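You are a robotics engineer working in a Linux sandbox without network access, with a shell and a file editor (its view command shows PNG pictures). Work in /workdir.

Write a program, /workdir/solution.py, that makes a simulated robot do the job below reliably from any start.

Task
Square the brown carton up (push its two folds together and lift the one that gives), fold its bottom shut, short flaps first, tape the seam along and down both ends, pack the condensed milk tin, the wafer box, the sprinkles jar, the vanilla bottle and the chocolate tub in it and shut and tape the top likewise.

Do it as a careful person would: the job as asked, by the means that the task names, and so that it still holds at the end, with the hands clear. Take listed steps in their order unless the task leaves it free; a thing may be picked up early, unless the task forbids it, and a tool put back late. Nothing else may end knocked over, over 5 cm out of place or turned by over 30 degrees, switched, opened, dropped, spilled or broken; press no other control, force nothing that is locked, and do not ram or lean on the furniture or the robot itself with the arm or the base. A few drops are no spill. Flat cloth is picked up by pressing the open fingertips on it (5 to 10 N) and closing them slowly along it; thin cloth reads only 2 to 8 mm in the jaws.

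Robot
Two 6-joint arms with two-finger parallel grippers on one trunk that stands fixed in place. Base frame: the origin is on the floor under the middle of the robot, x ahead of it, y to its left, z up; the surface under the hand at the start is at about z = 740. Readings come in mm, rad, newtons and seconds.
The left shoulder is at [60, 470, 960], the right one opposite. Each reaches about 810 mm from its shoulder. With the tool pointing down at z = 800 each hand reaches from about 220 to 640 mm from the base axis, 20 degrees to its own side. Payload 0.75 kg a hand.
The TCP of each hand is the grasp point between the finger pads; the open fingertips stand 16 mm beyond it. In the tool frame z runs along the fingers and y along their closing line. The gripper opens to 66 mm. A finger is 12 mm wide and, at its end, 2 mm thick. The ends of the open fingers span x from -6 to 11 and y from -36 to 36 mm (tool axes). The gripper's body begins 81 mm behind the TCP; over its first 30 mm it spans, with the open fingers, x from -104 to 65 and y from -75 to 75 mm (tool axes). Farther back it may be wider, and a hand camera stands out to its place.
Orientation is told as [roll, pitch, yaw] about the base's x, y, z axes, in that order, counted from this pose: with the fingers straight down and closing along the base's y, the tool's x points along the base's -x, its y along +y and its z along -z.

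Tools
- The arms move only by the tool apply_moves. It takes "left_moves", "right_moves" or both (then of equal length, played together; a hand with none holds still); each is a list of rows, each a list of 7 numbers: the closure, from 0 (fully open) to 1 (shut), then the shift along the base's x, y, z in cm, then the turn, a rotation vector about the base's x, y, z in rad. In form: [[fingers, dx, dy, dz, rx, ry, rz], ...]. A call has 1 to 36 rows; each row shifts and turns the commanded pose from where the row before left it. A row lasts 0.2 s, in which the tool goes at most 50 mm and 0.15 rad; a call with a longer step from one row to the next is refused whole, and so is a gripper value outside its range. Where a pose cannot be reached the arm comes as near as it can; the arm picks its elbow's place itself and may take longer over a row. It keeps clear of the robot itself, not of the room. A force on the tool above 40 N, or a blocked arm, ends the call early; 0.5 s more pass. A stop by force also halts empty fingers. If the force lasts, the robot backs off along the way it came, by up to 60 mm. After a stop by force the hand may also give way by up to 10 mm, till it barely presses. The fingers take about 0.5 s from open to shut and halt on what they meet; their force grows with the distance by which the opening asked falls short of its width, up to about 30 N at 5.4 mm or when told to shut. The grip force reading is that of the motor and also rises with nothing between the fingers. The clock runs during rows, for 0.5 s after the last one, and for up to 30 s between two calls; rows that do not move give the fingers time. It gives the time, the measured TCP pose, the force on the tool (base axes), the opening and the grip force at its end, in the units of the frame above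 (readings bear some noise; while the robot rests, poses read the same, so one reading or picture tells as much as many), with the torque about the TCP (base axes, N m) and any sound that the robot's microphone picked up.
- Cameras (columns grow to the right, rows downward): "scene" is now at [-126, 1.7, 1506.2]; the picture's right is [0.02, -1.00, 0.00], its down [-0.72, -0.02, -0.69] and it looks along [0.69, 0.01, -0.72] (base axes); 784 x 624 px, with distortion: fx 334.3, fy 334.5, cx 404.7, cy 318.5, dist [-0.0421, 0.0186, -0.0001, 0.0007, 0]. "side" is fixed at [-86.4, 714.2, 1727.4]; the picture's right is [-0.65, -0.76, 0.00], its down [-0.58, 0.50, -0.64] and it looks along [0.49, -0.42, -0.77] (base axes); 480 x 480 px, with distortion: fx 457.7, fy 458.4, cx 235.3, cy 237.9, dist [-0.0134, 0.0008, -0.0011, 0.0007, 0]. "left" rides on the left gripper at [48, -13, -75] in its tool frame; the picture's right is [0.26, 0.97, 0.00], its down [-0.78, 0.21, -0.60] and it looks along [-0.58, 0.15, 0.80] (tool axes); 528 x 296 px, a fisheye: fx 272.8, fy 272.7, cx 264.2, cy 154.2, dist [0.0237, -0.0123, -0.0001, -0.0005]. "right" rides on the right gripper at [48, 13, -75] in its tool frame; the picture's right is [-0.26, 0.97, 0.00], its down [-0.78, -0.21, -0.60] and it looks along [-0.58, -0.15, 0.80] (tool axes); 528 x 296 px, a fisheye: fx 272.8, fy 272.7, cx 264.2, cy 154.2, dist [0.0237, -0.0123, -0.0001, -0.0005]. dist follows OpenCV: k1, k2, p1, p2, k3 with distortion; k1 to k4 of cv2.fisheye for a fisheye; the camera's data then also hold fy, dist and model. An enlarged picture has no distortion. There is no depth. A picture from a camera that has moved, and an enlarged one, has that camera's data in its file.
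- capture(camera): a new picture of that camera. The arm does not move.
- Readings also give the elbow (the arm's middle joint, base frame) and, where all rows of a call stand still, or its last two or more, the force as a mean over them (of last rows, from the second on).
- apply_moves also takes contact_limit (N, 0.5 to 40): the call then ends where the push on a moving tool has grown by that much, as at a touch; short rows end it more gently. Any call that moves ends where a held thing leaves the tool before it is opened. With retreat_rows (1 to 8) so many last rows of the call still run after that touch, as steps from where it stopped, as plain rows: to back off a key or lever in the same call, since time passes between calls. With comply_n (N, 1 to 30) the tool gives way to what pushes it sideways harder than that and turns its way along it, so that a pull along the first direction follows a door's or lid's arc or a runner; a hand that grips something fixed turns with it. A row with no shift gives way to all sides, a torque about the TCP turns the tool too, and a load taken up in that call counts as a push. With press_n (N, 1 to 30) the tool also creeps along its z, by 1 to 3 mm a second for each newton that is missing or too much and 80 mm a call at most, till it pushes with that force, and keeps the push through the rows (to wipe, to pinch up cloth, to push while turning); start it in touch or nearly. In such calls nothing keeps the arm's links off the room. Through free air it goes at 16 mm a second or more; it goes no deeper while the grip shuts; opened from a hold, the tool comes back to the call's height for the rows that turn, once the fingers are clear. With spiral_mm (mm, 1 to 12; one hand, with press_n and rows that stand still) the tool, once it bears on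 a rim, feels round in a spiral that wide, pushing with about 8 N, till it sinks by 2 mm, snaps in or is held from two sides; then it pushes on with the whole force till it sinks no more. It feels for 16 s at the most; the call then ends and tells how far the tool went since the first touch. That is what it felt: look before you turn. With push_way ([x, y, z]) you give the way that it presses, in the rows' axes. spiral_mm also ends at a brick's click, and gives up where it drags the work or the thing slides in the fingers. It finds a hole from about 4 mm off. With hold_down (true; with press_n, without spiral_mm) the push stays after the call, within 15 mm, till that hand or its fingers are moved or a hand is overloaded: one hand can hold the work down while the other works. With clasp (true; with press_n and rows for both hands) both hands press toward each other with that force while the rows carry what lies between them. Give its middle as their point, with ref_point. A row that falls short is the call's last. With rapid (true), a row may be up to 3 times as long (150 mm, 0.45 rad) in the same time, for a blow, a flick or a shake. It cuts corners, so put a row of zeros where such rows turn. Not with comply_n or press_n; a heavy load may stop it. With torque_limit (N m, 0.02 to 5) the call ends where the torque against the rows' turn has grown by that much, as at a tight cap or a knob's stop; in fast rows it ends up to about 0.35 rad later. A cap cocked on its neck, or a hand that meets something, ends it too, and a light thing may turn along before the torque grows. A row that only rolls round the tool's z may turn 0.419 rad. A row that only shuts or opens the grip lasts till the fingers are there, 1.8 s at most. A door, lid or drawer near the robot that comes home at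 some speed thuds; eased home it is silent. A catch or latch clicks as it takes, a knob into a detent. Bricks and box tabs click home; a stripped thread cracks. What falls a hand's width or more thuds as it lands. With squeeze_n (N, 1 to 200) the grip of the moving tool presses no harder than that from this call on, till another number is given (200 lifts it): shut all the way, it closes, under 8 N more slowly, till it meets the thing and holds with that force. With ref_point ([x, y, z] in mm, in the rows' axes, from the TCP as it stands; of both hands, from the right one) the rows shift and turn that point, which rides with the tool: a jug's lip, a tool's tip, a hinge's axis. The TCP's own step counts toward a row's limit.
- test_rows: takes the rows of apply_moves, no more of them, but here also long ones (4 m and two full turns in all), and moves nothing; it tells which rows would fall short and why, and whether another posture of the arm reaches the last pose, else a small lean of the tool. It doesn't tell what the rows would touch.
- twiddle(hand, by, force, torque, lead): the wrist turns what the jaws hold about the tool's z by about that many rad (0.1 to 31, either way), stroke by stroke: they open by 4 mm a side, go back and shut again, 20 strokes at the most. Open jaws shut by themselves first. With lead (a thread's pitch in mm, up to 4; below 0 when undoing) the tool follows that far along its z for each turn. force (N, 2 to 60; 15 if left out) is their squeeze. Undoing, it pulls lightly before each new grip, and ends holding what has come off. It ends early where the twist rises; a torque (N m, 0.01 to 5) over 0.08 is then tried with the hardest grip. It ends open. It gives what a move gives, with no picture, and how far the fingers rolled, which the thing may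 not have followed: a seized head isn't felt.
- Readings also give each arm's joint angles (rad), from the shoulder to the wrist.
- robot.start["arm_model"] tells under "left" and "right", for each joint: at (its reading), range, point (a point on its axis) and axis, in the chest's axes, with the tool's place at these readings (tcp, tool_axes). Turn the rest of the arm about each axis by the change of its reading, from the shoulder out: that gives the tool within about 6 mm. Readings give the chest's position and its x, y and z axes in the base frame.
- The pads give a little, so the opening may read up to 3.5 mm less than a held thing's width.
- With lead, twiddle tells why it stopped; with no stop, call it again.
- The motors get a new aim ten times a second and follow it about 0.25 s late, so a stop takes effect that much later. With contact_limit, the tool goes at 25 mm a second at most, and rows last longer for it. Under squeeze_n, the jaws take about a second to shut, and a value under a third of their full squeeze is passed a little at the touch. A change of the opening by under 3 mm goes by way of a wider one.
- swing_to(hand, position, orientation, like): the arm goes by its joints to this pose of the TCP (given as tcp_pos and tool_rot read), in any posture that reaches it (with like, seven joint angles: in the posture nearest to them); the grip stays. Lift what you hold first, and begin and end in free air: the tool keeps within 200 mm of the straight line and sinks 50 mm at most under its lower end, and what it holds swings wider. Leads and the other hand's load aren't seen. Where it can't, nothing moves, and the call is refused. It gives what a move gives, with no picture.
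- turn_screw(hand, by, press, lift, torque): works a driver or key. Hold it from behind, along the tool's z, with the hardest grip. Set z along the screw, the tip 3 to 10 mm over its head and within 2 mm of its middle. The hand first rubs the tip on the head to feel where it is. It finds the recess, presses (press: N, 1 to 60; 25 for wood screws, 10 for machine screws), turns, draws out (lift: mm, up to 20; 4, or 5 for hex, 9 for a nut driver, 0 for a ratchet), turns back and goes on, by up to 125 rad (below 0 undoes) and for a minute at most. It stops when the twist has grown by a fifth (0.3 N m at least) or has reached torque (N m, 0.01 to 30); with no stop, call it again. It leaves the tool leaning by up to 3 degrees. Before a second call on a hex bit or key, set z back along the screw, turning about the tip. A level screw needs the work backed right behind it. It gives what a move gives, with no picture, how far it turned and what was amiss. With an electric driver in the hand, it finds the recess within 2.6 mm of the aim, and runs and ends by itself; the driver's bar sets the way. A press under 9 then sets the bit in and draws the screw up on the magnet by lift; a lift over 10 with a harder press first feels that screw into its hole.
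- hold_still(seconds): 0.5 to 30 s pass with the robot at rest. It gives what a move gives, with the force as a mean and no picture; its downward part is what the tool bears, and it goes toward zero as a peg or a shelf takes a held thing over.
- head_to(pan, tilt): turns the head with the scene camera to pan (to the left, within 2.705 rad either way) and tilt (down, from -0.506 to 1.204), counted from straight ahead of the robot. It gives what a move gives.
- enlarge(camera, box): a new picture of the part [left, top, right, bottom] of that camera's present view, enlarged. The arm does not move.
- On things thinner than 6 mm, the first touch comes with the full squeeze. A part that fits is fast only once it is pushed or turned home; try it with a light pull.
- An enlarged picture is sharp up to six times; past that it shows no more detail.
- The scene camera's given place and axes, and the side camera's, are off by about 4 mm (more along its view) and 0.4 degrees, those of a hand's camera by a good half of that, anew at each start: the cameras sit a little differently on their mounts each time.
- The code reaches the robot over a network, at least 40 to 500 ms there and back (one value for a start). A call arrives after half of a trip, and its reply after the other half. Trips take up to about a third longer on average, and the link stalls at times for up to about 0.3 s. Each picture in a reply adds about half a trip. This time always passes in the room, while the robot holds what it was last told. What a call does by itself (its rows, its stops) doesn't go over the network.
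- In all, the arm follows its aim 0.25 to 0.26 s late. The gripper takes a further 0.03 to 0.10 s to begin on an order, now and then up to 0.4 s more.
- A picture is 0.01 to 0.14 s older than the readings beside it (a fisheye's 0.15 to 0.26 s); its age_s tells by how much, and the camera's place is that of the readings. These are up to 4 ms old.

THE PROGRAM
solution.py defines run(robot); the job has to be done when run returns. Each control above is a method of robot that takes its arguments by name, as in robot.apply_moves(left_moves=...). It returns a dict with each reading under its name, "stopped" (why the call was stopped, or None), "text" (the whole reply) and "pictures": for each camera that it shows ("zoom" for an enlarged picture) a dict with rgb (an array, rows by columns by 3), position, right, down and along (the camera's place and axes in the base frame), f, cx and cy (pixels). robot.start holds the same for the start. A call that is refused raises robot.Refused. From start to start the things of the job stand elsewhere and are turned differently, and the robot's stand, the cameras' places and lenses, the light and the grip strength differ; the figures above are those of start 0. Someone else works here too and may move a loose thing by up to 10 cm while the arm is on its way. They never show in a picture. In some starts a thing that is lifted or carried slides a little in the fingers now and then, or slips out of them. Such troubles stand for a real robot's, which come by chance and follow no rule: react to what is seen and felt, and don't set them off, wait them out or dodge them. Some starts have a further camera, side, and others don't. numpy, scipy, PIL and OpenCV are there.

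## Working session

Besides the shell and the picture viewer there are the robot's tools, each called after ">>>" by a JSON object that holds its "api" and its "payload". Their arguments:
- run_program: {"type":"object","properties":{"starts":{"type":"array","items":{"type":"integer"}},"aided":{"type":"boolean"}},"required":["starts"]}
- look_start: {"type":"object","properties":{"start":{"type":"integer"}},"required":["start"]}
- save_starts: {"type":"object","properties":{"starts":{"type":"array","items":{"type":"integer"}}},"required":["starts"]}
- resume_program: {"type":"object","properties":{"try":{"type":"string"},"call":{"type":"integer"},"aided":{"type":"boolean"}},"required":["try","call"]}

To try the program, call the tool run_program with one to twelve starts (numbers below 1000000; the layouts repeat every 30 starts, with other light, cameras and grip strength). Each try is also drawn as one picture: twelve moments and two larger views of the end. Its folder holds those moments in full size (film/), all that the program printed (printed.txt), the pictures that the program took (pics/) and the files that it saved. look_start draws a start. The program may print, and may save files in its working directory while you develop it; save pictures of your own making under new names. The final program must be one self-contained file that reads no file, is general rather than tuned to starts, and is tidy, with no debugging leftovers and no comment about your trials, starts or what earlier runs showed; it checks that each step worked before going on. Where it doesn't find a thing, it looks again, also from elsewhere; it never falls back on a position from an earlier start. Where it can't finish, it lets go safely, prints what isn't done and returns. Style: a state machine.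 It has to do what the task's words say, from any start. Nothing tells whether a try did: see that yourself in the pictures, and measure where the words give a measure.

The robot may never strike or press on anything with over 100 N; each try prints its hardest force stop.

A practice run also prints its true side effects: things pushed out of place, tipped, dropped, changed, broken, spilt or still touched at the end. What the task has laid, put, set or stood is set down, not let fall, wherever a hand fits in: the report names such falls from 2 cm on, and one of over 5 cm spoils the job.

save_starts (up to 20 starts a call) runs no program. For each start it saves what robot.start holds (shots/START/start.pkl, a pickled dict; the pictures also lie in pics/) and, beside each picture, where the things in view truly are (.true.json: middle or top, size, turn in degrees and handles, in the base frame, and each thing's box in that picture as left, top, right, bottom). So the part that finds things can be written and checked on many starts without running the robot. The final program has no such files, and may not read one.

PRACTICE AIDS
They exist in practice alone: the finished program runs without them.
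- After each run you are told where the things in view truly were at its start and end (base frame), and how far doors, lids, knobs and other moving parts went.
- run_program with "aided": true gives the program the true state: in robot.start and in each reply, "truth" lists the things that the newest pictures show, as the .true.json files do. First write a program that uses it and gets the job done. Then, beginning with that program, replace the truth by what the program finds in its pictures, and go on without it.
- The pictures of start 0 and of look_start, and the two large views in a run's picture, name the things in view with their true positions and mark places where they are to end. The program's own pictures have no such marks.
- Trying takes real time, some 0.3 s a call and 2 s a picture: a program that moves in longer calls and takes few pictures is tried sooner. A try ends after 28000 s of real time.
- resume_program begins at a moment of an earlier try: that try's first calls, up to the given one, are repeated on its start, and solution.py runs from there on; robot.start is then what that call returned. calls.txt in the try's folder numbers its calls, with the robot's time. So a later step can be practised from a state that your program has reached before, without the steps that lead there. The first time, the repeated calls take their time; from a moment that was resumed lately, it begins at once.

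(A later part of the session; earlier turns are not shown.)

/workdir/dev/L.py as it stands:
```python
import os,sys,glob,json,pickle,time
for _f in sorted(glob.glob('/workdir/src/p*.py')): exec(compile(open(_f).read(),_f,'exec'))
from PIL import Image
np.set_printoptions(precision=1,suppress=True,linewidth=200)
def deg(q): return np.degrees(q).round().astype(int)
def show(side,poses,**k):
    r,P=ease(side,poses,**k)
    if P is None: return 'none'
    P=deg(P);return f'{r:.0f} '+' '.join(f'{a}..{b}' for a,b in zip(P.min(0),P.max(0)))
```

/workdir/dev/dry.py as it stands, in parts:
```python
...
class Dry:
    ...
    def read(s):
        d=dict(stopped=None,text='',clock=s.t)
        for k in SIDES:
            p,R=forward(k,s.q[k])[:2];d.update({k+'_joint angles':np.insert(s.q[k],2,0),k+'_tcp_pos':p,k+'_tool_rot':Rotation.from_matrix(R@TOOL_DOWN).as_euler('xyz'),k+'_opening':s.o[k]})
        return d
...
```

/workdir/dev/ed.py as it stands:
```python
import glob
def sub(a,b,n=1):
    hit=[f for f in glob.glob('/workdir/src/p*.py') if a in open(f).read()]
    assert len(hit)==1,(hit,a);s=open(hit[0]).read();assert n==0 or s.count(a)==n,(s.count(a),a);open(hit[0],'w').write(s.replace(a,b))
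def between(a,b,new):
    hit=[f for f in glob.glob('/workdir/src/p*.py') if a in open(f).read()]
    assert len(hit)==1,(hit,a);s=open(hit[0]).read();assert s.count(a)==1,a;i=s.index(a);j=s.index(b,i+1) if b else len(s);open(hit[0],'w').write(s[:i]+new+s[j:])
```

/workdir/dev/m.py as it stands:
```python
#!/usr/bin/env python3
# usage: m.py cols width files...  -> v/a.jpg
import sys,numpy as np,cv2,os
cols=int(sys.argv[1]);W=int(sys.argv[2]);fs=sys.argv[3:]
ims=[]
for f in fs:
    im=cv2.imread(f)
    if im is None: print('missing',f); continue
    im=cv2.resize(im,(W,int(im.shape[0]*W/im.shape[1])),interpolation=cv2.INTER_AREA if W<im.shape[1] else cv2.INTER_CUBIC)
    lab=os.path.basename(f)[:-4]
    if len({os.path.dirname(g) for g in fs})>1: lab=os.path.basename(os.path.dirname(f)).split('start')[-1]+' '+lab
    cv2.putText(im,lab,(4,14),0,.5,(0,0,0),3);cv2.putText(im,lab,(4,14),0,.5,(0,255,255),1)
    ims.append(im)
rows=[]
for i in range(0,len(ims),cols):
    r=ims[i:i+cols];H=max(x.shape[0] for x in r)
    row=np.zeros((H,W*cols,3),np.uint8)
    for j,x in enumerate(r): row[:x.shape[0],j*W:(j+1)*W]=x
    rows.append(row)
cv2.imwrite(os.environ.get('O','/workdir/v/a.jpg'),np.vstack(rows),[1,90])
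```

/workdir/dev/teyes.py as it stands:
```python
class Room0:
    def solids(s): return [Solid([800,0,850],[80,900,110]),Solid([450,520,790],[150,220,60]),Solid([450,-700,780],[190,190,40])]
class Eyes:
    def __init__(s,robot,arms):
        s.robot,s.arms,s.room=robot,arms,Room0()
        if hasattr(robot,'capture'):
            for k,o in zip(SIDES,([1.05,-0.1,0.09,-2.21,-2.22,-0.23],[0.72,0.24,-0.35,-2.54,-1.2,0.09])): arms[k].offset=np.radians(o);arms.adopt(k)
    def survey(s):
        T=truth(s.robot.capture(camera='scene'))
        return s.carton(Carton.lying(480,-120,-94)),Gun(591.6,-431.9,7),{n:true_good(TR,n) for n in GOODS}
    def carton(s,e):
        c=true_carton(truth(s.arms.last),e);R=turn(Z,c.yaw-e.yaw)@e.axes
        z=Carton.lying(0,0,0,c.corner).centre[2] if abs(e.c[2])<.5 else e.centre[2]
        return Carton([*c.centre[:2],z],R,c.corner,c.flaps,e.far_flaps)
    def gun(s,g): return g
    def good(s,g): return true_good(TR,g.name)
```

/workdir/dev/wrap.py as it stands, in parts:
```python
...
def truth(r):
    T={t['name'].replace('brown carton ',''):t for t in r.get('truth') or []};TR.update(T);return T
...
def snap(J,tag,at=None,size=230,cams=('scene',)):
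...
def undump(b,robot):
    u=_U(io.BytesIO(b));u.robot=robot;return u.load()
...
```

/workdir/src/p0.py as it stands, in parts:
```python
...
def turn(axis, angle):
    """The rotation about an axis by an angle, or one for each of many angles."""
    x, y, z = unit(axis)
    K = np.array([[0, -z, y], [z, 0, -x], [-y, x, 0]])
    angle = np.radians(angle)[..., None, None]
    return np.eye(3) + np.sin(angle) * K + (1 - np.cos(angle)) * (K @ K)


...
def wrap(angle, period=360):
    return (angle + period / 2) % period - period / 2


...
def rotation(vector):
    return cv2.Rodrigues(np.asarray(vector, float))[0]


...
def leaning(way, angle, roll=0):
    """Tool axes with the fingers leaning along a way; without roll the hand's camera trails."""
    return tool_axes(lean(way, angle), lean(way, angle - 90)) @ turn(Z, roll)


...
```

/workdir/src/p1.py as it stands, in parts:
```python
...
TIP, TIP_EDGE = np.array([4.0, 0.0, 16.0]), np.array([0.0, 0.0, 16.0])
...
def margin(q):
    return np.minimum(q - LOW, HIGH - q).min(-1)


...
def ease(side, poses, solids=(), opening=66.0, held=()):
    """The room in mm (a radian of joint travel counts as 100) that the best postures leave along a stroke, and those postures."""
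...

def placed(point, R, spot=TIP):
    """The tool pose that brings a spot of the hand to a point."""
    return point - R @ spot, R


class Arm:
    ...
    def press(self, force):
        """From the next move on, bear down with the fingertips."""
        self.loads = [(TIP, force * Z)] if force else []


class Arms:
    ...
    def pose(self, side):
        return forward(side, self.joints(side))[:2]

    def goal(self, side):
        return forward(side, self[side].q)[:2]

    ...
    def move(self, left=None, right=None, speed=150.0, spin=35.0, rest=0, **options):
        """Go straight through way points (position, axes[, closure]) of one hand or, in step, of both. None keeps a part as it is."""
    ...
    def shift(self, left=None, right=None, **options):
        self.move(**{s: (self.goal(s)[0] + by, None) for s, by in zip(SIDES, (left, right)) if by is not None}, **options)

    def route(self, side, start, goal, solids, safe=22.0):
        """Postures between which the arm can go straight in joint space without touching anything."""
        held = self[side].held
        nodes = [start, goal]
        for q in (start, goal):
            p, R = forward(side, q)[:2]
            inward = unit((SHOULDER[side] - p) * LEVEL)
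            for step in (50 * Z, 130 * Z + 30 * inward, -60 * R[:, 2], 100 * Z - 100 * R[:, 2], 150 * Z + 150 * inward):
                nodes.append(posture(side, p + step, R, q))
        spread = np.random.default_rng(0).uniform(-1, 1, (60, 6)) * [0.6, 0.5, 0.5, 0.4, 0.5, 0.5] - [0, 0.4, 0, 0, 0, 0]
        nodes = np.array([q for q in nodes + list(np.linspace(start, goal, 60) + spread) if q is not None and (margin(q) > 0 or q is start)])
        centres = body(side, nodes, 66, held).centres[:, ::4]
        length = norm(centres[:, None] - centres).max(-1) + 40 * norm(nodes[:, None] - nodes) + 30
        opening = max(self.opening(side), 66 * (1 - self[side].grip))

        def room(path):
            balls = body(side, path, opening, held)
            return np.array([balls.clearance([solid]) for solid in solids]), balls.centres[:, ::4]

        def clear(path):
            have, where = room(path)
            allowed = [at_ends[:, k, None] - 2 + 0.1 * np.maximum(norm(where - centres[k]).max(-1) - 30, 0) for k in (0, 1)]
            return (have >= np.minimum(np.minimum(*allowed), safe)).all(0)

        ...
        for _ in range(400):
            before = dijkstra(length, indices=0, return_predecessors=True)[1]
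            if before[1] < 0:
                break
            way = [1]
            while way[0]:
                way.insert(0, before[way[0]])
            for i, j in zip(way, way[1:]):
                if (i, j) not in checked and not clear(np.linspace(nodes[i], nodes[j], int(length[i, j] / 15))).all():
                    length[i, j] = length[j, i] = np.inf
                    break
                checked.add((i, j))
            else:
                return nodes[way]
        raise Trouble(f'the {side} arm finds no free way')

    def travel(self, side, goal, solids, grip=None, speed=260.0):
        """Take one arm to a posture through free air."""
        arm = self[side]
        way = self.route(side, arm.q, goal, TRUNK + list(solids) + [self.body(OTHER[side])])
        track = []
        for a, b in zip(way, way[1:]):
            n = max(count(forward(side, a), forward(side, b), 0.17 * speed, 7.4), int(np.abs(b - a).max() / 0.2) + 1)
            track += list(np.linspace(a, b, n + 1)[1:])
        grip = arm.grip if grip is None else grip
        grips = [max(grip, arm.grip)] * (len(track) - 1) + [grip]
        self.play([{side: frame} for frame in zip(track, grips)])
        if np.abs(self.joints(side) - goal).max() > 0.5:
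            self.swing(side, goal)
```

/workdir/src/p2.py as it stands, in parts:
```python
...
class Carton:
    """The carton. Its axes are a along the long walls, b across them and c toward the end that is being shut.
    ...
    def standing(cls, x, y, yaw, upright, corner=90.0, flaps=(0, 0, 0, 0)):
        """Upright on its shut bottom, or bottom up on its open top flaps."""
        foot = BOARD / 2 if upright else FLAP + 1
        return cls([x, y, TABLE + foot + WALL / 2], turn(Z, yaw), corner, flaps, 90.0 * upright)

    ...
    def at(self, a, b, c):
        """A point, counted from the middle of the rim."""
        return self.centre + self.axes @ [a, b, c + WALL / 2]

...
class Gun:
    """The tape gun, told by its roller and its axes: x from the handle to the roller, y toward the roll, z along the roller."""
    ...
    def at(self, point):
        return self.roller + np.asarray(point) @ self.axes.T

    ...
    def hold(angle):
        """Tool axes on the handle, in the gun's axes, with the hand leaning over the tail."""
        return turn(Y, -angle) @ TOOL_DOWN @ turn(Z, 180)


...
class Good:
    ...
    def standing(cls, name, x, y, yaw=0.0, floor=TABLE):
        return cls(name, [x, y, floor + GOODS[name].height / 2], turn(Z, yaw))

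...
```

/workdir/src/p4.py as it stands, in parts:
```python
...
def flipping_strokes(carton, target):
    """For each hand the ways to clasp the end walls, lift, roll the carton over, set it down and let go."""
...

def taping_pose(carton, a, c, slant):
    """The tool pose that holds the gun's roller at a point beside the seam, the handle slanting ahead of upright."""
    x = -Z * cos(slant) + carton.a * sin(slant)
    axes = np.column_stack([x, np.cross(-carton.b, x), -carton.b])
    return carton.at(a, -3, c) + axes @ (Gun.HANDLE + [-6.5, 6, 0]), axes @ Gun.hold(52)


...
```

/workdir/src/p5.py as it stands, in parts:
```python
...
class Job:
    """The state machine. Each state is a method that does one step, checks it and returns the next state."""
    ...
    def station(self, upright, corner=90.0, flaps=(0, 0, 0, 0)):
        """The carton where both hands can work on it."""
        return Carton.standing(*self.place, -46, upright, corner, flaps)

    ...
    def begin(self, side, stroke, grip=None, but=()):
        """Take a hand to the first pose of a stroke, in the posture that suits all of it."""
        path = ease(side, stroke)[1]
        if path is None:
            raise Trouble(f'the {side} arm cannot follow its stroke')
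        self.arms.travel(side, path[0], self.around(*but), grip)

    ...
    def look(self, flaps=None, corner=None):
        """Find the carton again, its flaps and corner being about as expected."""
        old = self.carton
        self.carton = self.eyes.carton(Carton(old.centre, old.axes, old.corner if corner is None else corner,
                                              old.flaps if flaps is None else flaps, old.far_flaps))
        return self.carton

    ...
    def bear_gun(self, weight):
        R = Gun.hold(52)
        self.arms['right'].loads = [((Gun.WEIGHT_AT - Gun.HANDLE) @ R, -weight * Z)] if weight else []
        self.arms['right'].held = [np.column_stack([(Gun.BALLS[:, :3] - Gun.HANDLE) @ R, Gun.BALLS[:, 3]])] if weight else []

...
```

View /workdir/runs/058_start0/film.png

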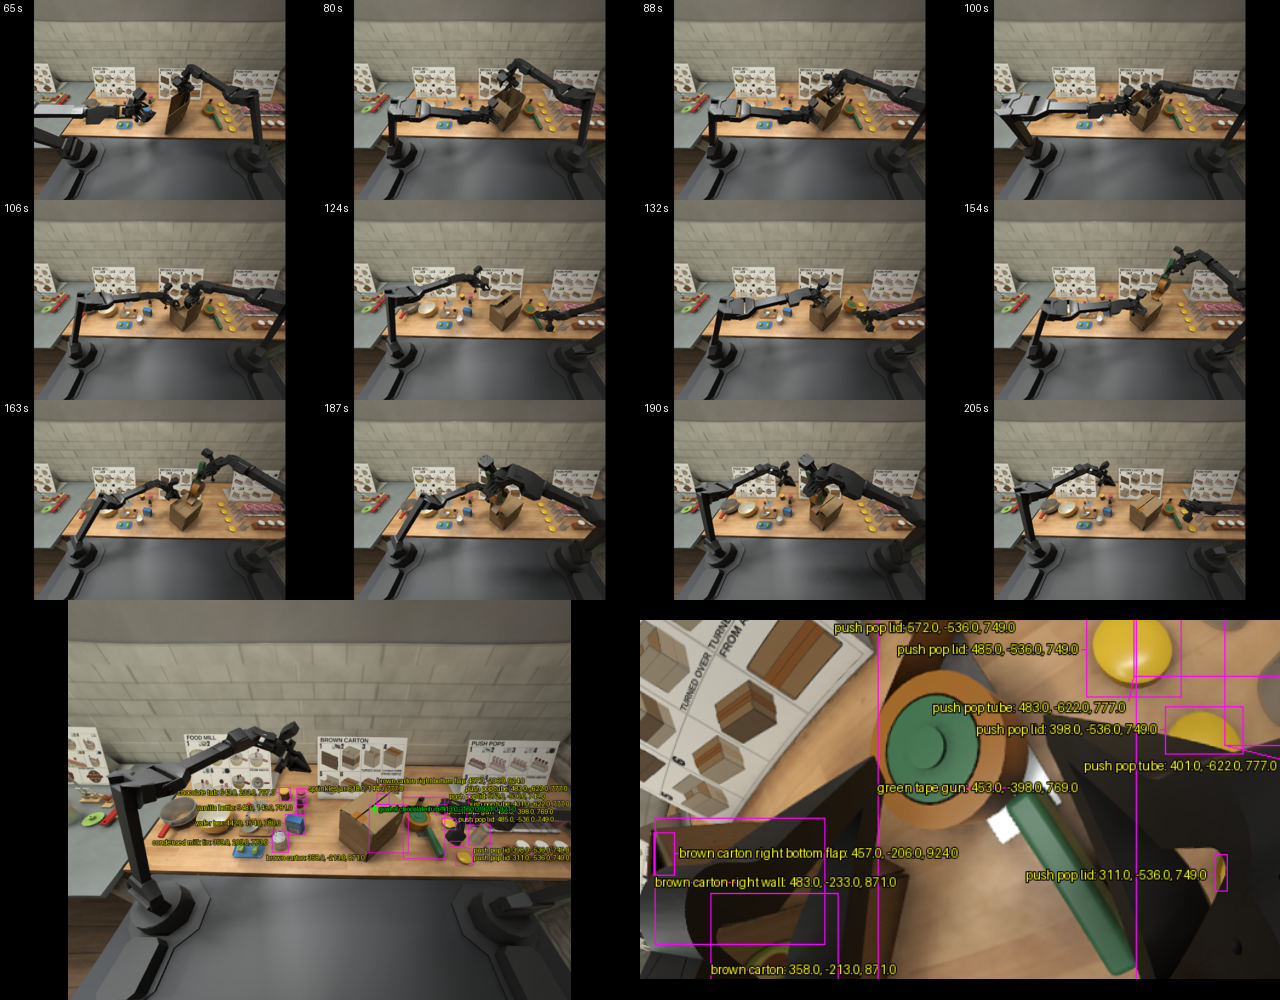

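```bash
cd /workdir && cat > dev/g1.py <<'E'
def gun_true(J):
    A=J.arms;T=truth(A.last);g=T.get('green tape gun')
    if not g: return None
    p,R=A.pose('right');G=R@Gun.hold(52).T
    c,h=np.array(g['centre']),np.array(g['handles'][0])
    def res(x):
        M=rotation(x[3:]/100)@G;o=p-G@Gun.HANDLE+x[:3]
        return np.r_[o+M@[-141.5,50.5,0]-c,o+M@[-234.5,33,0]-h,(np.degrees(np.arccos(M[2,2]))-g['tilt']),x[3:]*.05]
    x=least_squares(res,np.zeros(6)).x;M=rotation(x[3:]/100)@G
    return p-G@Gun.HANDLE+x[:3],M,g
def gs(J,tag):
    A=J.arms;B=J.carton;r=gun_true(J);h=A.heard.replace('heard:','');A.heard=''
    e=(A.pose('right')[0]-A.goal('right')[0])@B.axes
    s=''
    if r:
        o,M,g=r;N=B.axes.T@M;s=f"roller{(o-B.at(0,0,0))@B.axes} psi{np.degrees(np.arctan2(N[0,0],-N[2,0])):.0f} axis(a{57*N[0,2]:.1f} c{57*N[2,2]:.1f}) y{g['yaw']:.0f} foot{g['foot_top_z'][0]-B.at(0,0,0)[2]:.0f}"
    print(tag,'e',e.round(),s,h);return h
def xp(self):
    arms,box=self.arms,self.carton
    def roll(a,c,psi,db=0,**k):
        p,R=taping_pose(self.carton,a,c,psi);arms.move(right=(p+db*box.b,R),speed=30,**k);return gs(self,f'{a},{c},{psi},{db}')
    R=leaning(box.a,45)
    self.begin('left',[placed(box.at(-60,0,h),R) for h in(80,5)],0);arms['left'].press(20);arms.move(left=placed(box.at(-60,0,5),R),speed=40)
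    box=self.look((90,)*4)
    self.begin('right',[taping_pose(box,*key) for key in((150,30,0),(130,-62,-30),(0,7,0),(-103,-62,58))],but=[self.gun]);self.bear_gun(7)
    roll(85,30,-15);roll(85,14,-15);roll(85,7,-15);roll(75,7,-15);snap(self,'on',box.at(70,0,30),110,('scene','side','left'))
    for db in(6,-6,12,-12):
        roll(55,30,-10,db)
        if 'rip' in roll(55,7,-10,db)+roll(45,7,-10,db):break
        roll(45,30,-10,db)
    snap(self,'end',box.at(70,0,30),110)
Job.xp=xp
E
dev/mk "teyes.py@g1.py@START='xp'" 58 5
```

```text
058_start0 m05_tape_129.9.pkl ['55', '129.9', 's']
```

>>> {"api": "resume_program", "payload": {"try": "058_start0", "call": 55, "aided": true}}

```text
start 0: the program ran to its end; ended at 170 s after 29 calls; force stops 0; side effects: kit box back bottom is still touched; kit box front bottom is still touched; kit gun is still touched; picture: runs/059_start0/film.png
truly, at the start (base frame, mm): brown carton middle [493.0, -44.0, 742.0], turned -94.0 degrees; condensed milk tin middle [359.0, 205.0, 773.0], turned -3.0 degrees; brown carton inside top [444.0, -40.0, 818.0], turned -94.0 degrees; wafer box middle [442.0, 154.0, 780.0], turned 74.0 degrees; sprinkles jar middle [618.0, 144.0, 777.0], turned -4.0 degrees; vanilla bottle middle [548.0, 143.0, 781.0], turned 172.0 degrees; chocolate tub middle [643.0, 233.0, 767.0], turned 63.0 degrees; brown carton left bottom flap middle [405.0, -12.0, 748.0], turned to 0.0 degrees (shut 90.0, open 0.0); brown carton front bottom flap middle [399.0, -37.0, 742.0], turned to 0.0 degrees (shut 90.0, open 0.0); brown carton back bottom flap middle [388.0, -186.0, 751.0], turned to 0.0 degrees (shut 90.0, open 0.0); brown carton left wall middle [495.0, -19.0, 748.0],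 turned to 2.0 degrees (shut 90.0, open 0.0); brown carton back wall middle [481.0, -193.0, 751.0], turned to 178.0 degrees (shut 90.0, open 0.0); brown carton left top flap middle [585.0, -26.0, 748.0], turned to 0.0 degrees (shut 90.0, open 0.0); brown carton front top flap middle [587.0, -51.0, 742.0], turned to 0.0 degrees (shut 90.0, open 0.0); brown carton back top flap middle [575.0, -201.0, 751.0], turned to 0.0 degrees (shut 90.0, open 0.0); yellow pudding basin middle [465.0, 510.0, 776.0], turned -90.0 degrees
truly, at the end (base frame, mm): brown carton middle [352.0, -207.0, 871.0], turned -47.0 degrees; condensed milk tin middle [359.0, 205.0, 773.0], turned -3.0 degrees; brown carton inside top [408.0, -154.0, 921.0], turned -47.0 degrees; wafer box middle [442.0, 154.0, 780.0], turned 74.0 degrees; sprinkles jar middle [618.0, 144.0, 777.0], turned -4.0 degrees; vanilla bottle middle [548.0, 143.0, 781.0], turned 172.0 degrees; chocolate tub middle [643.0, 233.0, 767.0], turned 63.0 degrees; brown carton left bottom flap middle [365.0, -111.0, 923.0], turned to 90.0 degrees (shut 90.0, open 0.0); brown carton left wall middle [340.0, -83.0, 871.0], turned to 87.4 degrees (shut 90.0, open 0.0); green tape gun middle [478.0, -257.0, 1089.0], turned 141.0 degrees; brown carton front bottom flap middle [380.0, -181.0, 927.0], turned to 90.3 degrees (shut 90.0, open 0.0); brown carton back bottom flap middle [441.0, -133.0, 927.0], turned to 90.3 degrees (shut 90.0, open 0.0); brown carton back wall middle [468.0, -106.0, 871.0], turned to 92.6 degrees (shut 90.0, open 0.0); brown carton right bottom flap middle [455.0, -202.0, 923.0], turned to 90.0 degrees (shut 90.0, open 0.0); brown carton left top flap middle [340.0, -82.0, 781.0], turned to -1.3 degrees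 (shut 90.0, open 0.0); brown carton right wall middle [480.0, -231.0, 871.0], turned to 87.4 degrees (shut 90.0, open 0.0)
truly, parts that move: brown carton left bottom flap turns from 90 (shut) to 0 (open) degrees: 0 at the start, 0 to 94.9 on the way, 90 at the end; brown carton front bottom flap turns from 90 (shut) to 0 (open) degrees: 0 at the start, -3.7 to 90.3 on the way, 90.3 at the end; brown carton back bottom flap turns from 90 (shut) to 0 (open) degrees: 0 at the start, -1.5 to 90.3 on the way, 90.3 at the end; brown carton left wall turns from 90 (shut) to 0 (open) degrees: 2 at the start, 2 to 89.4 on the way, 87.4 at the end; brown carton back wall turns from 90 (shut) to 0 (open) degrees: 178 at the start, 90.6 to 178 on the way, 92.6 at the end; brown carton left top flap turns from 90 (shut) to 0 (open) degrees: 0 at the start, -1.5 to 0 on the way, -1.3 at the end; brown carton front top flap turns from 90 (shut) to 0 (open) degrees: 0 at the start, 0 to 1.6 on the way, 1.6 at the end; brown carton back top flap turns from 90 (shut) to 0 (open) degrees: 0 at the start, -1.5 to 4 on the way, 0.4 at the end
```

```bash
cd /workdir && dev/last 4 390
```

```text
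/workdir/runs/059_start0
85,30,-15,0 e [0. 1. -3.] roller[86. -14.6 27.3] psi-15 axis(a1.1 c2.1) y141 foot-15 
85,14,-15,0 e [1. 1. -0.] roller[85.9 -13.2 14.3] psi-15 axis(a1.5 c1.2) y139 foot-28 
85,7,-15,0 e [-0. -1. 6.] roller[85.2 -7.7 14.2] psi-15 axis(a-2.2 c0.8) y135 foot-28 
75,7,-15,0 e [-1. 0. 5.] roller[72.1 -3.2 14.5] psi-16 axis(a-3.8 c0.7) y136 foot-28 
55,30,-10,6 e [2. 2. 5.] roller[56.6 -2.1 35.9] psi-10 axis(a0.0 c0.7) y137 foot4 
55,7,-10,6 e [-1. -1. 6.] roller[52.9 -5. 14.4] psi-11 axis(a-0.3 c0.9) y138 foot-18 
45,7,-10,6 e [-0. -1. 6.] roller[44.6 -2.4 13.9] psi-10 axis(a-0.6 c0.2) y136 foot-18 
45,30,-10,6 e [-1. 2. -0.] roller[45.3 -2.9 30.9] psi-10 axis(a-0.2 c1.1) y140 foot-1 
55,30,-10,-6 e [0. -1. -0.] roller[55.6 -20.1 30.9] psi-10 axis(a0.2 c1.6) y142 foot-2 
55,7,-10,-6 e [-0. -1. 6.] roller[54.9 -16.8 13.9] psi-10 axis(a-0.1 c0.7) y137 foot-19 
45,7,-10,-6 e [-0. -0. 6.] roller[43.3 -16.1 14.4] psi-11 axis(a-0.7 c0.9) y137 foot-19 
45,30,-10,-6 e [-1. 2. -0.] roller[44. -14.5 31.4] psi-11 axis(a-0.3 c0.9) y140 foot-1 
55,30,-10,12 e [-1. 2. 0.] roller[54.4 2.3 30.9] psi-10 axis(a-0.3 c1.1) y141 foot-2 
55,7,-10,12 e [-2. -1. 6.] roller[52.7 0.5 14.4] psi-11 axis(a-0.2 c0.9) y138 foot-18 
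45,7,-10,12 e [-0. -1. 5.] roller[44.3 0.7 14.4] psi-11 axis(a-0.5 c0.9) y138 foot-19 
45,30,-10,12 e [0. 2. 1.] roller[45.2 3. 31.9] psi-10 axis(a-0.4 c1.1) y140 foot-1 
55,30,-10,-12 e [-1. -1. -1.] roller[54.4 -23.7 30.9] psi-10 axis(a-0.4 c1.1) y141 foot-2 
55,7,-10,-12 e [-0. -0. 6.] roller[53.4 -21.9 14.4] psi-11 axis(a-0.4 c0.9) y137 foot-19 
45,7,-10,-12 e [0. -0. 5.] roller[43.5 -21.9 14.4] psi-11 axis(a-0.6 c0.9) y137 foot-19 
45,30,-10,-12 e [-1. 1. 1.] roller[45.1 -21.8 31.9] psi-10 axis(a-0.4 c1.1) y141 foot-1 
0 xp t169 cpu0 C[410 -157 871] y-46.6 th87 f[90 90 90 90]
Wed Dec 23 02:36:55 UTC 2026
```

View /workdir/v/a.jpg

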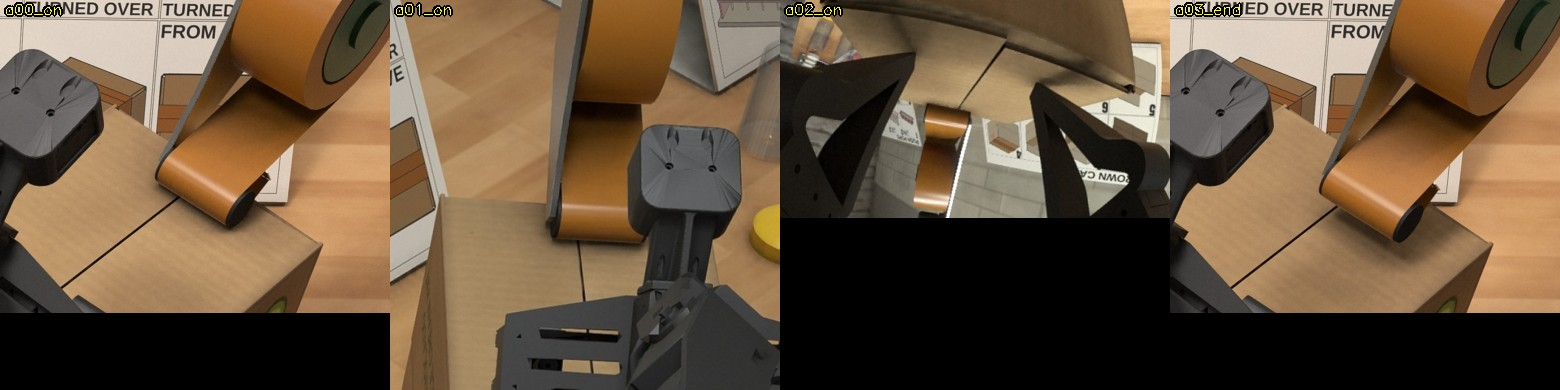

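```bash
cd /workdir && python3 - <<'E'
s=open('dev/g1.py').read()
i=s.index("    roll(85,30,-15)");j=s.index("    snap(self,'end'")
s=s[:i]+'''    roll(90,20,-12,9)
    for k,c in enumerate((7,5,3,1,-1,-4,-8)):
        if 'rip' in roll(88-k*3,c,-12,9):break
    print(arms.last['right_contact_force']);snap(self,'f',box.at(70,0,30),110)
    for a,dbs in((50,(-12,-8,-4,0,4,8)),(18,(30,26,22,18,14,10))):
        for db in dbs:
            p,R=taping_pose(box,a+5,25,-8);arms.shift(right=22*Z);arms.move(right=[(p+db*box.b,R),(p+db*box.b+(c-30)*Z,R)],speed=40)
            if 'rip' in roll(a-5,c-5,-8,db):break
    roll(0,60,0,0);roll(150,60,0,0)
'''+s[j:]
open('dev/g1.py','w').write(s)
E
dev/mk "teyes.py@g1.py@START='xp'" 58 5
```

```text
058_start0 m05_tape_129.9.pkl ['55', '129.9', 's']
```

>>> {"api": "resume_program", "payload": {"try": "058_start0", "call": 55, "aided": true}}

```text
start 0: the program ran to its end; ended at 174 s after 25 calls; force stops 0; side effects: kit box back bottom is still touched; kit box front bottom is still touched; kit gun is still touched; picture: runs/060_start0/film.png
truly, at the start (base frame, mm): brown carton middle [493.0, -44.0, 742.0], turned -94.0 degrees; condensed milk tin middle [359.0, 205.0, 773.0], turned -3.0 degrees; brown carton inside top [444.0, -40.0, 818.0], turned -94.0 degrees; wafer box middle [442.0, 154.0, 780.0], turned 74.0 degrees; sprinkles jar middle [618.0, 144.0, 777.0], turned -4.0 degrees; vanilla bottle middle [548.0, 143.0, 781.0], turned 172.0 degrees; chocolate tub middle [643.0, 233.0, 767.0], turned 63.0 degrees; brown carton left bottom flap middle [405.0, -12.0, 748.0], turned to 0.0 degrees (shut 90.0, open 0.0); brown carton front bottom flap middle [399.0, -37.0, 742.0], turned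 to 0.0 degrees (shut 90.0, open 0.0); brown carton back bottom flap middle [388.0, -186.0, 751.0], turned to 0.0 degrees (shut 90.0, open 0.0); brown carton left wall middle [495.0, -19.0, 748.0], turned to 2.0 degrees (shut 90.0, open 0.0); brown carton back wall middle [481.0, -193.0, 751.0], turned to 178.0 degrees (shut 90.0, open 0.0); brown carton left top flap middle [585.0, -26.0, 748.0], turned to 0.0 degrees (shut 90.0, open 0.0); brown carton front top flap middle [587.0, -51.0, 742.0], turned to 0.0 degrees (shut 90.0, open 0.0); brown carton back top flap middle [575.0, -201.0, 751.0], turned to 0.0 degrees (shut 90.0, open 0.0); yellow pudding basin middle [465.0, 510.0, 776.0], turned -90.0 degrees
truly, at the end (base frame, mm): brown carton middle [352.0, -208.0, 871.0], turned -46.0 degrees; condensed milk tin middle [359.0, 205.0, 773.0], turned -3.0 degrees; brown carton inside top [407.0, -155.0, 921.0], turned -46.0 degrees; wafer box middle [442.0, 154.0, 780.0], turned 74.0 degrees; sprinkles jar middle [618.0, 144.0, 777.0], turned -4.0 degrees; vanilla bottle middle [548.0, 143.0, 781.0], turned 172.0 degrees; chocolate tub middle [643.0, 233.0, 767.0], turned 63.0 degrees; brown carton left bottom flap middle [364.0, -113.0, 923.0], turned to 90.0 degrees (shut 90.0, open 0.0); brown carton left wall middle [339.0, -84.0, 871.0], turned to 87.4 degrees (shut 90.0, open 0.0); green tape gun middle [543.0, -309.0, 1129.0], turned -146.0 degrees; brown carton front bottom flap middle [379.0, -182.0, 927.0], turned to 90.3 degrees (shut 90.0, open 0.0); brown carton back bottom flap middle [440.0, -133.0, 927.0], turned to 90.3 degrees (shut 90.0, open 0.0); brown carton back wall middle [467.0, -107.0, 871.0], turned to 92.6 degrees (shut 90.0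, open 0.0); brown carton right bottom flap middle [455.0, -202.0, 923.0], turned to 90.0 degrees (shut 90.0, open 0.0); brown carton left top flap middle [338.0, -83.0, 781.0], turned to -1.3 degrees (shut 90.0, open 0.0); brown carton right wall middle [480.0, -231.0, 871.0], turned to 87.4 degrees (shut 90.0, open 0.0)
truly, parts that move: brown carton left bottom flap turns from 90 (shut) to 0 (open) degrees: 0 at the start, 0 to 90 on the way, 90 at the end; brown carton front bottom flap turns from 90 (shut) to 0 (open) degrees: 0 at the start, 0 to 90.3 on the way, 90.3 at the end; brown carton back bottom flap turns from 90 (shut) to 0 (open) degrees: 0 at the start, 0 to 90.3 on the way, 90.3 at the end; brown carton left wall turns from 90 (shut) to 0 (open) degrees: 2 at the start, 2 to 87.4 on the way, 87.4 at the end; brown carton back wall turns from 90 (shut) to 0 (open) degrees: 178 at the start, 92.6 to 178 on the way, 92.6 at the end; brown carton left top flap turns from 90 (shut) to 0 (open) degrees: 0 at the start, -1.3 to 0 on the way, -1.3 at the end; brown carton front top flap turns from 90 (shut) to 0 (open) degrees: 0 at the start, 0 to 0 on the way, 0 at the end; brown carton back top flap turns from 90 (shut) to 0 (open) degrees: 0 at the start, 0 to 0 on the way, 0 at the end
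```

```bash
cd /workdir && dev/last 4 390
```

```text
/workdir/runs/060_start0
90,20,-12,9 e [0. 1. -3.] roller[90.4 -2.5 16.8] psi-12 axis(a-0.6 c1.8) y144 foot-20 
88,7,-12,9 e [0. -1. 5.] roller[87.6 -5. 13.8] psi-12 axis(a1.1 c1.4) y140 foot-23 rip
[8.5, 1.0, 2.8]
45,2,-8,-12 e [-1. -1. 10.] roller[43.7 -19.3 13.7] psi-9 axis(a-1.5 c0.2) y136 foot-15 
45,2,-8,-8 e [-1. -1. 11.] roller[43.6 -15.2 13.7] psi-9 axis(a-1.4 c0.2) y137 foot-15 
45,2,-8,-4 e [-1. -1. 10.] roller[43.5 -15.1 13.8] psi-9 axis(a0.8 c0.6) y138 foot-15 
45,2,-8,0 e [-0. -1. 10.] roller[45.1 -11.1 13.3] psi-8 axis(a0.2 c0.9) y138 foot-15 rip rip
13,2,-8,30 e [-0. -2. 11.] roller[12.3 17.4 13.8] psi-9 axis(a0.8 c0.6) y139 foot-15 rip
0,60,0,0 e [0. -1. 4.] roller[1. -10.4 66.7] psi-0 axis(a-2.0 c1.1) y-154 foot53 
150,60,0,0 e [1. 2. -1.] roller[150.5 -13.9 61.4] psi-0 axis(a1.9 c1.9) y-146 foot47 snap
0 xp t174 cpu0 C[409 -157 871] y-46.1 th87 f[90 90 90 90]
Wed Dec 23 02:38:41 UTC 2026
```

View /workdir/v/a.jpg

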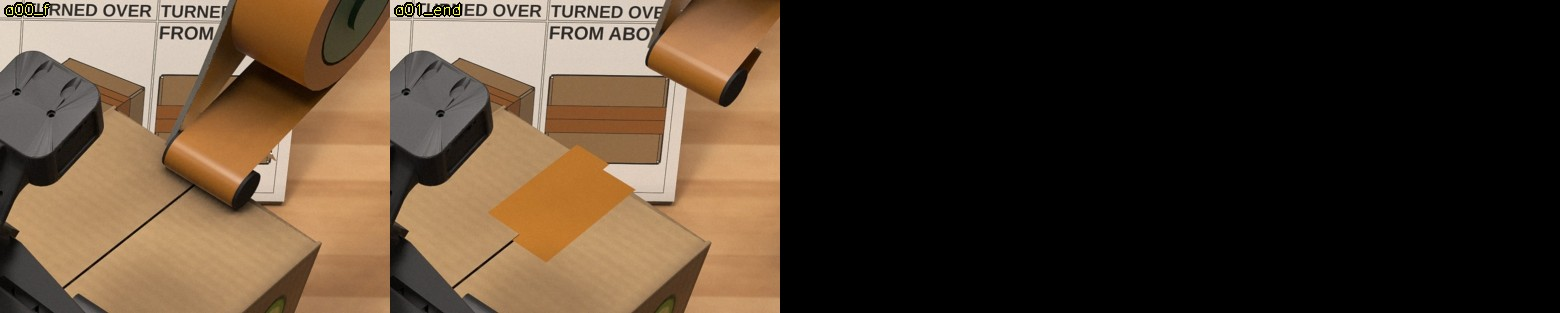

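```bash
cd /workdir
tail -4 runs/058*/calls.txt | cut -c1-200; cat > /tmp/a.py <<'E'
exec(open('/workdir/dev/L.py').read());exec(open('/workdir/dev/wrap.py').read());exec(open('/workdir/dev/teyes.py').read())
J,_=undump(open(glob.glob('/workdir/runs/058*/m07*')[0],'rb').read(),None)
ph=flipping_strokes(J.carton,J.station(True));P=ease('right',sum((p['right'] for p in ph.values()),[]))[1]
print(deg(J.arms['right'].q),deg(P[0]))
for y in(-125,-170):
 for up in(0,1):
  B=Carton.standing(405,y,-46,up)
  for psi in(-30,-45,-55):print(y,up,psi,show('right',[taping_pose(B,*k) for k in((150,30,0),(130,-45,psi),(100,-45,psi),(100,-10,psi),(100,10,-25),(0,2,0),(-100,2,5),(-103,-45,58))]))
E
python3 /tmp/a.py; dev/m.py 3 500 runs/045*/a*.jpg
```

```text
81 201.2 s apply_moves
82 202.5 s apply_moves
83 204.9 s apply_moves
84 205.0 s enlarge
[   4    4  151  -22  -19 -156] [  6  35  63  42  98 161]
-125 0 -30 53 1..91 1..39 60..85 -65..47 57..90 -41..35
-125 0 -45 50 -4..91 1..41 57..85 -65..57 57..90 -41..35
-125 0 -55 34 -6..91 1..51 49..85 -65..63 57..91 -39..35
-125 1 -30 45 1..91 1..44 67..98 -65..51 43..85 -51..46
-125 1 -45 43 -4..91 1..45 64..98 -65..59 43..85 -50..46
-125 1 -55 24 -6..91 1..56 53..98 -65..64 43..87 -49..46
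-170 0 -30 68 -4..91 -5..30 67..92 -65..48 56..87 -45..39
-170 0 -45 48 -9..91 -5..42 55..92 -65..56 56..90 -43..39
-170 0 -55 30 -11..91 -5..53 45..92 -65..62 56..96 -42..39
-170 1 -30 60 -4..91 -5..35 76..105 -66..51 42..82 -55..50
-170 1 -45 41 -9..91 -5..47 61..105 -66..57 42..84 -52..50
-170 1 -55 21 -11..91 -5..58 50..105 -66..62 42..92 -52..50
```

View /workdir/v/a.jpg

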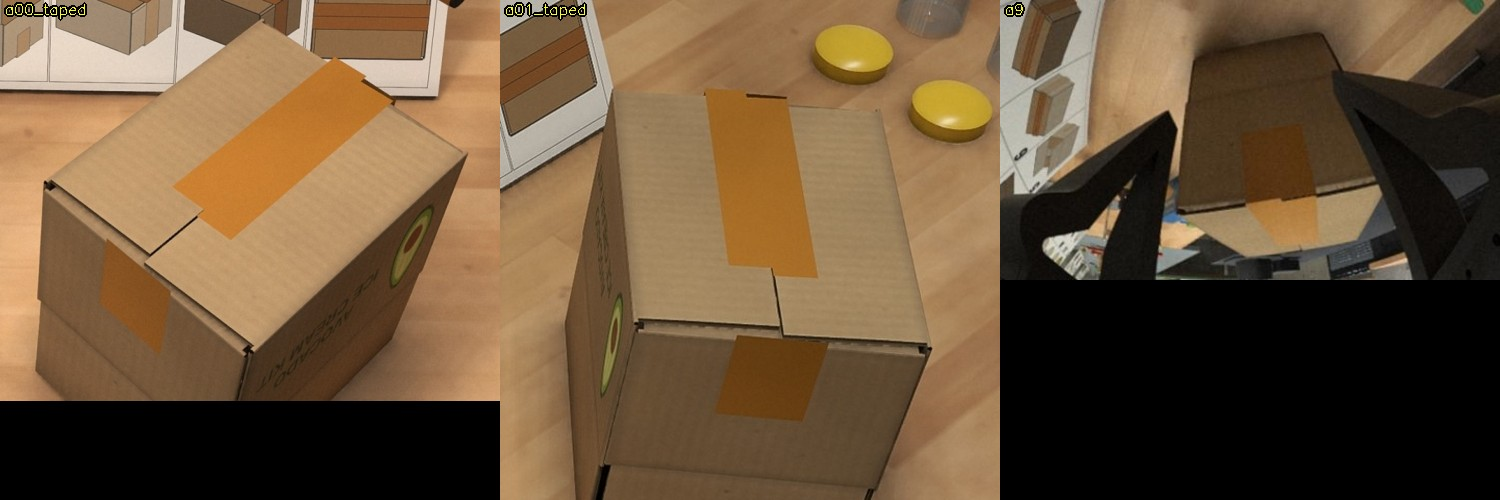

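```bash
cd /workdir && cat > /tmp/e.py <<'E'
exec(open('/workdir/dev/ed.py').read())
sub("def placed(point, R, spot=TIP):",'''def glide(a, b, n):
    """n postures from a to b. The forearm and the hand roll only while the wrist is bent."""
    path = np.linspace(a, b, n)
    pace = np.clip((np.abs(path[1:, 4] + path[:-1, 4]) / 2 - 0.15) / 0.35, 0.01, 1)
    path[1:, 3::2] = a[3::2] + np.outer(np.cumsum(pace) / pace.sum(), (b - a)[3::2])
    return path


def placed(point, R, spot=TIP):''')
sub("""        nodes = np.array([q for q in nodes + list(np.linspace(start, goal, 60) + spread) if q is not None and (margin(q) > 0 or q is start)])
""","""        nodes += [q for q in np.linspace(start, goal, 80) + spread if margin(q) > 0.06 and abs(q[4]) > 0.4]
        nodes = np.array([q for q in nodes if q is not None])
""")
sub("uniform(-1, 1, (60, 6))","uniform(-1, 1, (80, 6))")
sub("clear(np.linspace(nodes[i], nodes[j], int(length[i, j] / 15)))","clear(glide(nodes[i], nodes[j], int(length[i, j] / 15)))")
sub("track += list(np.linspace(a, b, n + 1)[1:])","track += list(glide(a, b, n + 1)[1:])")
sub("def taping_pose(carton, a, c, slant):","def taping_pose(carton, a, c, slant, aside=0.0):")
sub("return carton.at(a, -3, c) + axes @ (Gun.HANDLE + [-6.5, 6, 0]), axes @ Gun.hold(52)","return carton.at(a, aside, c) + axes @ (Gun.HANDLE + [-6.5, 6, -10]), axes @ Gun.hold(52)")
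E
python3 /tmp/e.py; python3 - <<'E'
s=open('/workdir/dev/g1.py').read()
i=s.index("    roll(90,20,-12,9)");j=s.index("Job.xp")
s=s[:i]+'''    arms.move(right=[taping_pose(box,135,-42,-42),taping_pose(box,120,-42,-42)],speed=80)
    for a in range(114,92,-3):
        if 'rip' in roll(a,-42,-42):break
    a-=3
    for c in(-52,-58,-34,-28,-22,-16,-10,-4):roll(a,c,-42)
    for k in((108,8,-36),(105,14,-30),(99,10,-22),(95,3,-15)):roll(*k)
    for a in range(89,10,-6):roll(a,3,-a/6)
    arms['left'].press(0);arms.shift(left=10*Z,speed=30);arms.shift(left=30*Z-30*box.a)
    R=leaning(turn(Z,-50)@box.a,55)
    arms.move(left=[(*placed(box.at(-70,80,40),R),1),placed(box.at(-10,55,30),R)]);arms.move(left=placed(box.at(-10,55,5),R),speed=30)
    arms['left'].press(24);arms.move(left=(None,None))
    for a in(-30,-60,-72,-78,-84,-90,-96):roll(a,3,2)
    for k in((-108,12,30),(-120,8,50),(-120,-4,58)):roll(*k)
    for a in range(114,92,-3):
        if 'rip' in roll(-a,-10,58):break
    for c in range(-16,-65,-6):roll(3-a,c,58)
    roll(-114,-60,40);roll(-150,-58,35);roll(-150,60,20);arms.move(right=taping_pose(box,150,60,0));snap(self,'end',box.at(0,0,0),150)
'''+s[j:]
s=s.replace("print(tag,'e',e.round(),s,h)","print(tag,e.round().astype(int),s[:s.find('psi')],h)").replace("{(o-B.at(0,0,0))@B.axes}","{((o-B.at(0,0,0))@B.axes).round().astype(int)}").replace('f"roller','f"')
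open('/workdir/dev/g1.py','w').write(s)
E
dev/mk "teyes.py@g1.py@START='xp'" 58 5
```

```text
058_start0 m05_tape_129.9.pkl ['55', '129.9', 's']
```

>>> {"api": "resume_program", "payload": {"try": "058_start0", "call": 55, "aided": true}}

```text
start 0: the program ran to its end; ended at 234 s after 70 calls; force stops 0; side effects: kit box back bottom is still touched; kit gun is still touched; picture: runs/061_start0/film.png
truly, at the start (base frame, mm): brown carton middle [493.0, -44.0, 742.0], turned -94.0 degrees; condensed milk tin middle [359.0, 205.0, 773.0], turned -3.0 degrees; brown carton inside top [444.0, -40.0, 818.0], turned -94.0 degrees; wafer box middle [442.0, 154.0, 780.0], turned 74.0 degrees; sprinkles jar middle [618.0, 144.0, 777.0], turned -4.0 degrees; vanilla bottle middle [548.0, 143.0, 781.0], turned 172.0 degrees; chocolate tub middle [643.0, 233.0, 767.0], turned 63.0 degrees; brown carton left bottom flap middle [405.0, -12.0, 748.0], turned to 0.0 degrees (shut 90.0, open 0.0); brown carton front bottom flap middle [399.0, -37.0, 742.0], turned to 0.0 degrees (shut 90.0, open 0.0); brown carton back bottom flap middle [388.0, -186.0, 751.0], turned to 0.0 degrees (shut 90.0, open 0.0); brown carton left wall middle [495.0, -19.0, 748.0], turned to 2.0 degrees (shut 90.0, open 0.0); brown carton back wall middle [481.0, -193.0, 751.0], turned to 178.0 degrees (shut 90.0, open 0.0); brown carton left top flap middle [585.0, -26.0, 748.0], turned to 0.0 degrees (shut 90.0, open 0.0); brown carton front top flap middle [587.0, -51.0, 742.0], turned to 0.0 degrees (shut 90.0, open 0.0); brown carton back top flap middle [575.0, -201.0, 751.0], turned to 0.0 degrees (shut 90.0, open 0.0); yellow pudding basin middle [465.0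, 510.0, 776.0], turned -90.0 degrees
truly, at the end (base frame, mm): brown carton middle [352.0, -208.0, 871.0], turned -46.0 degrees; condensed milk tin middle [359.0, 205.0, 773.0], turned -3.0 degrees; brown carton inside top [407.0, -155.0, 921.0], turned -46.0 degrees; wafer box middle [442.0, 154.0, 780.0], turned 74.0 degrees; sprinkles jar middle [618.0, 144.0, 777.0], turned -4.0 degrees; vanilla bottle middle [548.0, 143.0, 781.0], turned 172.0 degrees; chocolate tub middle [643.0, 233.0, 767.0], turned 63.0 degrees; brown carton back bottom flap middle [440.0, -133.0, 927.0], turned to 90.3 degrees (shut 90.0, open 0.0); brown carton left bottom flap middle [364.0, -113.0, 923.0], turned to 90.0 degrees (shut 90.0, open 0.0); brown carton back wall middle [467.0, -107.0, 871.0], turned to 92.6 degrees (shut 90.0, open 0.0); green tape gun middle [549.0, -302.0, 1126.0], turned -178.0 degrees; brown carton front bottom flap middle [379.0, -182.0, 927.0], turned to 90.2 degrees (shut 90.0, open 0.0); brown carton right bottom flap middle [455.0, -202.0, 923.0], turned to 90.0 degrees (shut 90.0, open 0.0); brown carton left wall middle [339.0, -84.0, 871.0], turned to 87.4 degrees (shut 90.0, open 0.0); brown carton right wall middle [480.0, -231.0, 871.0], turned to 87.4 degrees (shut 90.0, open 0.0); brown carton back top flap middle [467.0, -107.0, 778.0], turned to -0.1 degrees (shut 90.0, open 0.0)
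truly, parts that move: brown carton left bottom flap turns from 90 (shut) to 0 (open) degrees: 0 at the start, 0 to 90 on the way, 90 at the end; brown carton front bottom flap turns from 90 (shut) to 0 (open) degrees: 0 at the start, 0 to 90.3 on the way, 90.2 at the end; brown carton back bottom flap turns from 90 (shut) to 0 (open) degrees: 0 at the start, 0 to 90.3 on the way, 90.3 at the end; brown carton left wall turns from 90 (shut) to 0 (open) degrees: 2 at the start, 2 to 87.4 on the way, 87.4 at the end; brown carton back wall turns from 90 (shut) to 0 (open) degrees: 178 at the start, 92.5 to 178 on the way, 92.6 at the end; brown carton left top flap turns from 90 (shut) to 0 (open) degrees: 0 at the start, -1.3 to 0 on the way, -1.3 at the end; brown carton front top flap turns from 90 (shut) to 0 (open) degrees: 0 at the start, 0 to 0 on the way, 0 at the end; brown carton back top flap turns from 90 (shut) to 0 (open) degrees: 0 at the start, -0.2 to 0 on the way, -0.1 at the end
```

```bash
cd /workdir && dev/last 4 390
```

```text
/workdir/runs/061_start0
114,-42,-42,0 [1 -1 2] [116 -1 -43] 
111,-42,-42,0 [4 -2 2] [116 -2 -43] 
108,-42,-42,0 [6 -2 3] [115 -1 -44] 
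105,-42,-42,0 [7 -3 4] [116 -2 -47] rip
102,-52,-42,0 [8 -4 4] [117 -2 -59] 
102,-58,-42,0 [8 -4 4] [117 0 -65] 
102,-34,-42,0 [7 -3 5] [115 -1 -40] 
102,-28,-42,0 [7 -2 3] [115 -1 -35] 
102,-22,-42,0 [7 -3 4] [116 1 -30] rip
102,-16,-42,0 [7 -3 4] [116 1 -23] 
102,-10,-42,0 [7 -3 4] [116 1 -18] 
102,-4,-42,0 [7 -3 5] [116 1 -10] rip
108,8,-36,0 [0 2 5] [115 3 5] 
105,14,-30,0 [0 0 1] [109 2 11] 
99,10,-22,0 [2 -1 5] [109 -2 10] 
95,3,-15,0 [7 -4 7] [110 0 7] rip
89,3,-14.833333333333334,0 [9 -4 8] [112 -1 6] 
83,3,-13.833333333333334,0 [12 -5 9] [111 2 6] 
77,3,-12.833333333333334,0 [13 -7 10] [111 0 6] 
71,3,-11.833333333333334,0 [13 -5 12] [112 2 6] 
65,3,-10.833333333333334,0 [15 -5 12] [111 0 6] 
59,3,-9.833333333333334,0 [18 -6 12] [111 0 6] 
53,3,-8.833333333333334,0 [21 -5 12] [111 -1 6] 
47,3,-7.833333333333333,0 [23 -5 11] [109 0 7] 
41,3,-6.833333333333333,0 [21 -5 11] [113 -11 6] 
35,3,-5.833333333333333,0 [15 -5 15] [102 -21 12] 
29,3,-4.833333333333333,0 [9 -5 17] [59 -15 15] 
23,3,-3.8333333333333335,0 [0 -2 12] [19 -15 15] 
17,3,-2.8333333333333335,0 [1 -2 11] [13 -15 15] 
11,3,-1.8333333333333333,0 [0 -2 11] [9 -11 15] snap, rip
-30,3,2,0 [2 -1 11] [-32 -10 15] rip
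-60,3,2,0 [2 -2 11] [-61 -12 14] rip
-72,3,2,0 [1 -3 10] [-73 -16 15] 
-78,3,2,0 [2 0 11] [-79 -15 15] 
-84,3,2,0 [1 2 10] [-84 -12 15] rip
-90,3,2,0 [2 2 10] [-90 -12 15] rip
-96,3,2,0 [1 1 10] [-97 -12 14] 
-108,12,30,0 [0 1 0] [-113 -13 15] 
-120,8,50,0 [-2 1 1] [-125 -12 12] 
-120,-4,58,0 [1 1 4] [-124 -13 2] 
-114,-10,58,0 [1 0 3] [-118 -13 -6] 
-111,-10,58,0 [-1 -1 3] [-117 -12 -5] 
-108,-10,58,0 [-3 -2 4] [-117 -13 -6] 
-105,-10,58,0 [-5 -2 4] [-117 -12 -7] 
-102,-10,58,0 [-5 -2 4] [-116 -13 -9] 
-99,-10,58,0 [-7 -2 4] [-118 -12 -12] rip
-96,-16,58,0 [-7 -2 3] [-115 -10 -20] rip
-96,-22,58,0 [-5 -2 4] [-117 -10 -27] 
-96,-28,58,0 [-7 -1 -3] [-116 -10 -38] 
-96,-34,58,0 [-6 -1 -3] [-118 -9 -46] rip
-96,-40,58,0 [-6 -1 -2] [-115 -8 -50] 
-96,-46,58,0 [-6 -1 -3] [-117 -8 -57] 
-96,-52,58,0 [-6 -1 -1] [-116 -8 -61] 
-96,-58,58,0 [-6 -2 -2] [-117 -8 -69] 
-96,-64,58,0 [-5 -2 -1] [-116 -8 -75] 
-114,-60,40,0 [1 0 1] [-126 -11 -62] 
-150,-58,35,0 [-1 1 1] [-166 -8 -60] 
-150,60,20,0 [0 0 5] [-163 -7 66] snap
0 xp t233 cpu1 C[409 -158 871] y-46.1 th87 f[90 90 90 90]
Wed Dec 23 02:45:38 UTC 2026
```

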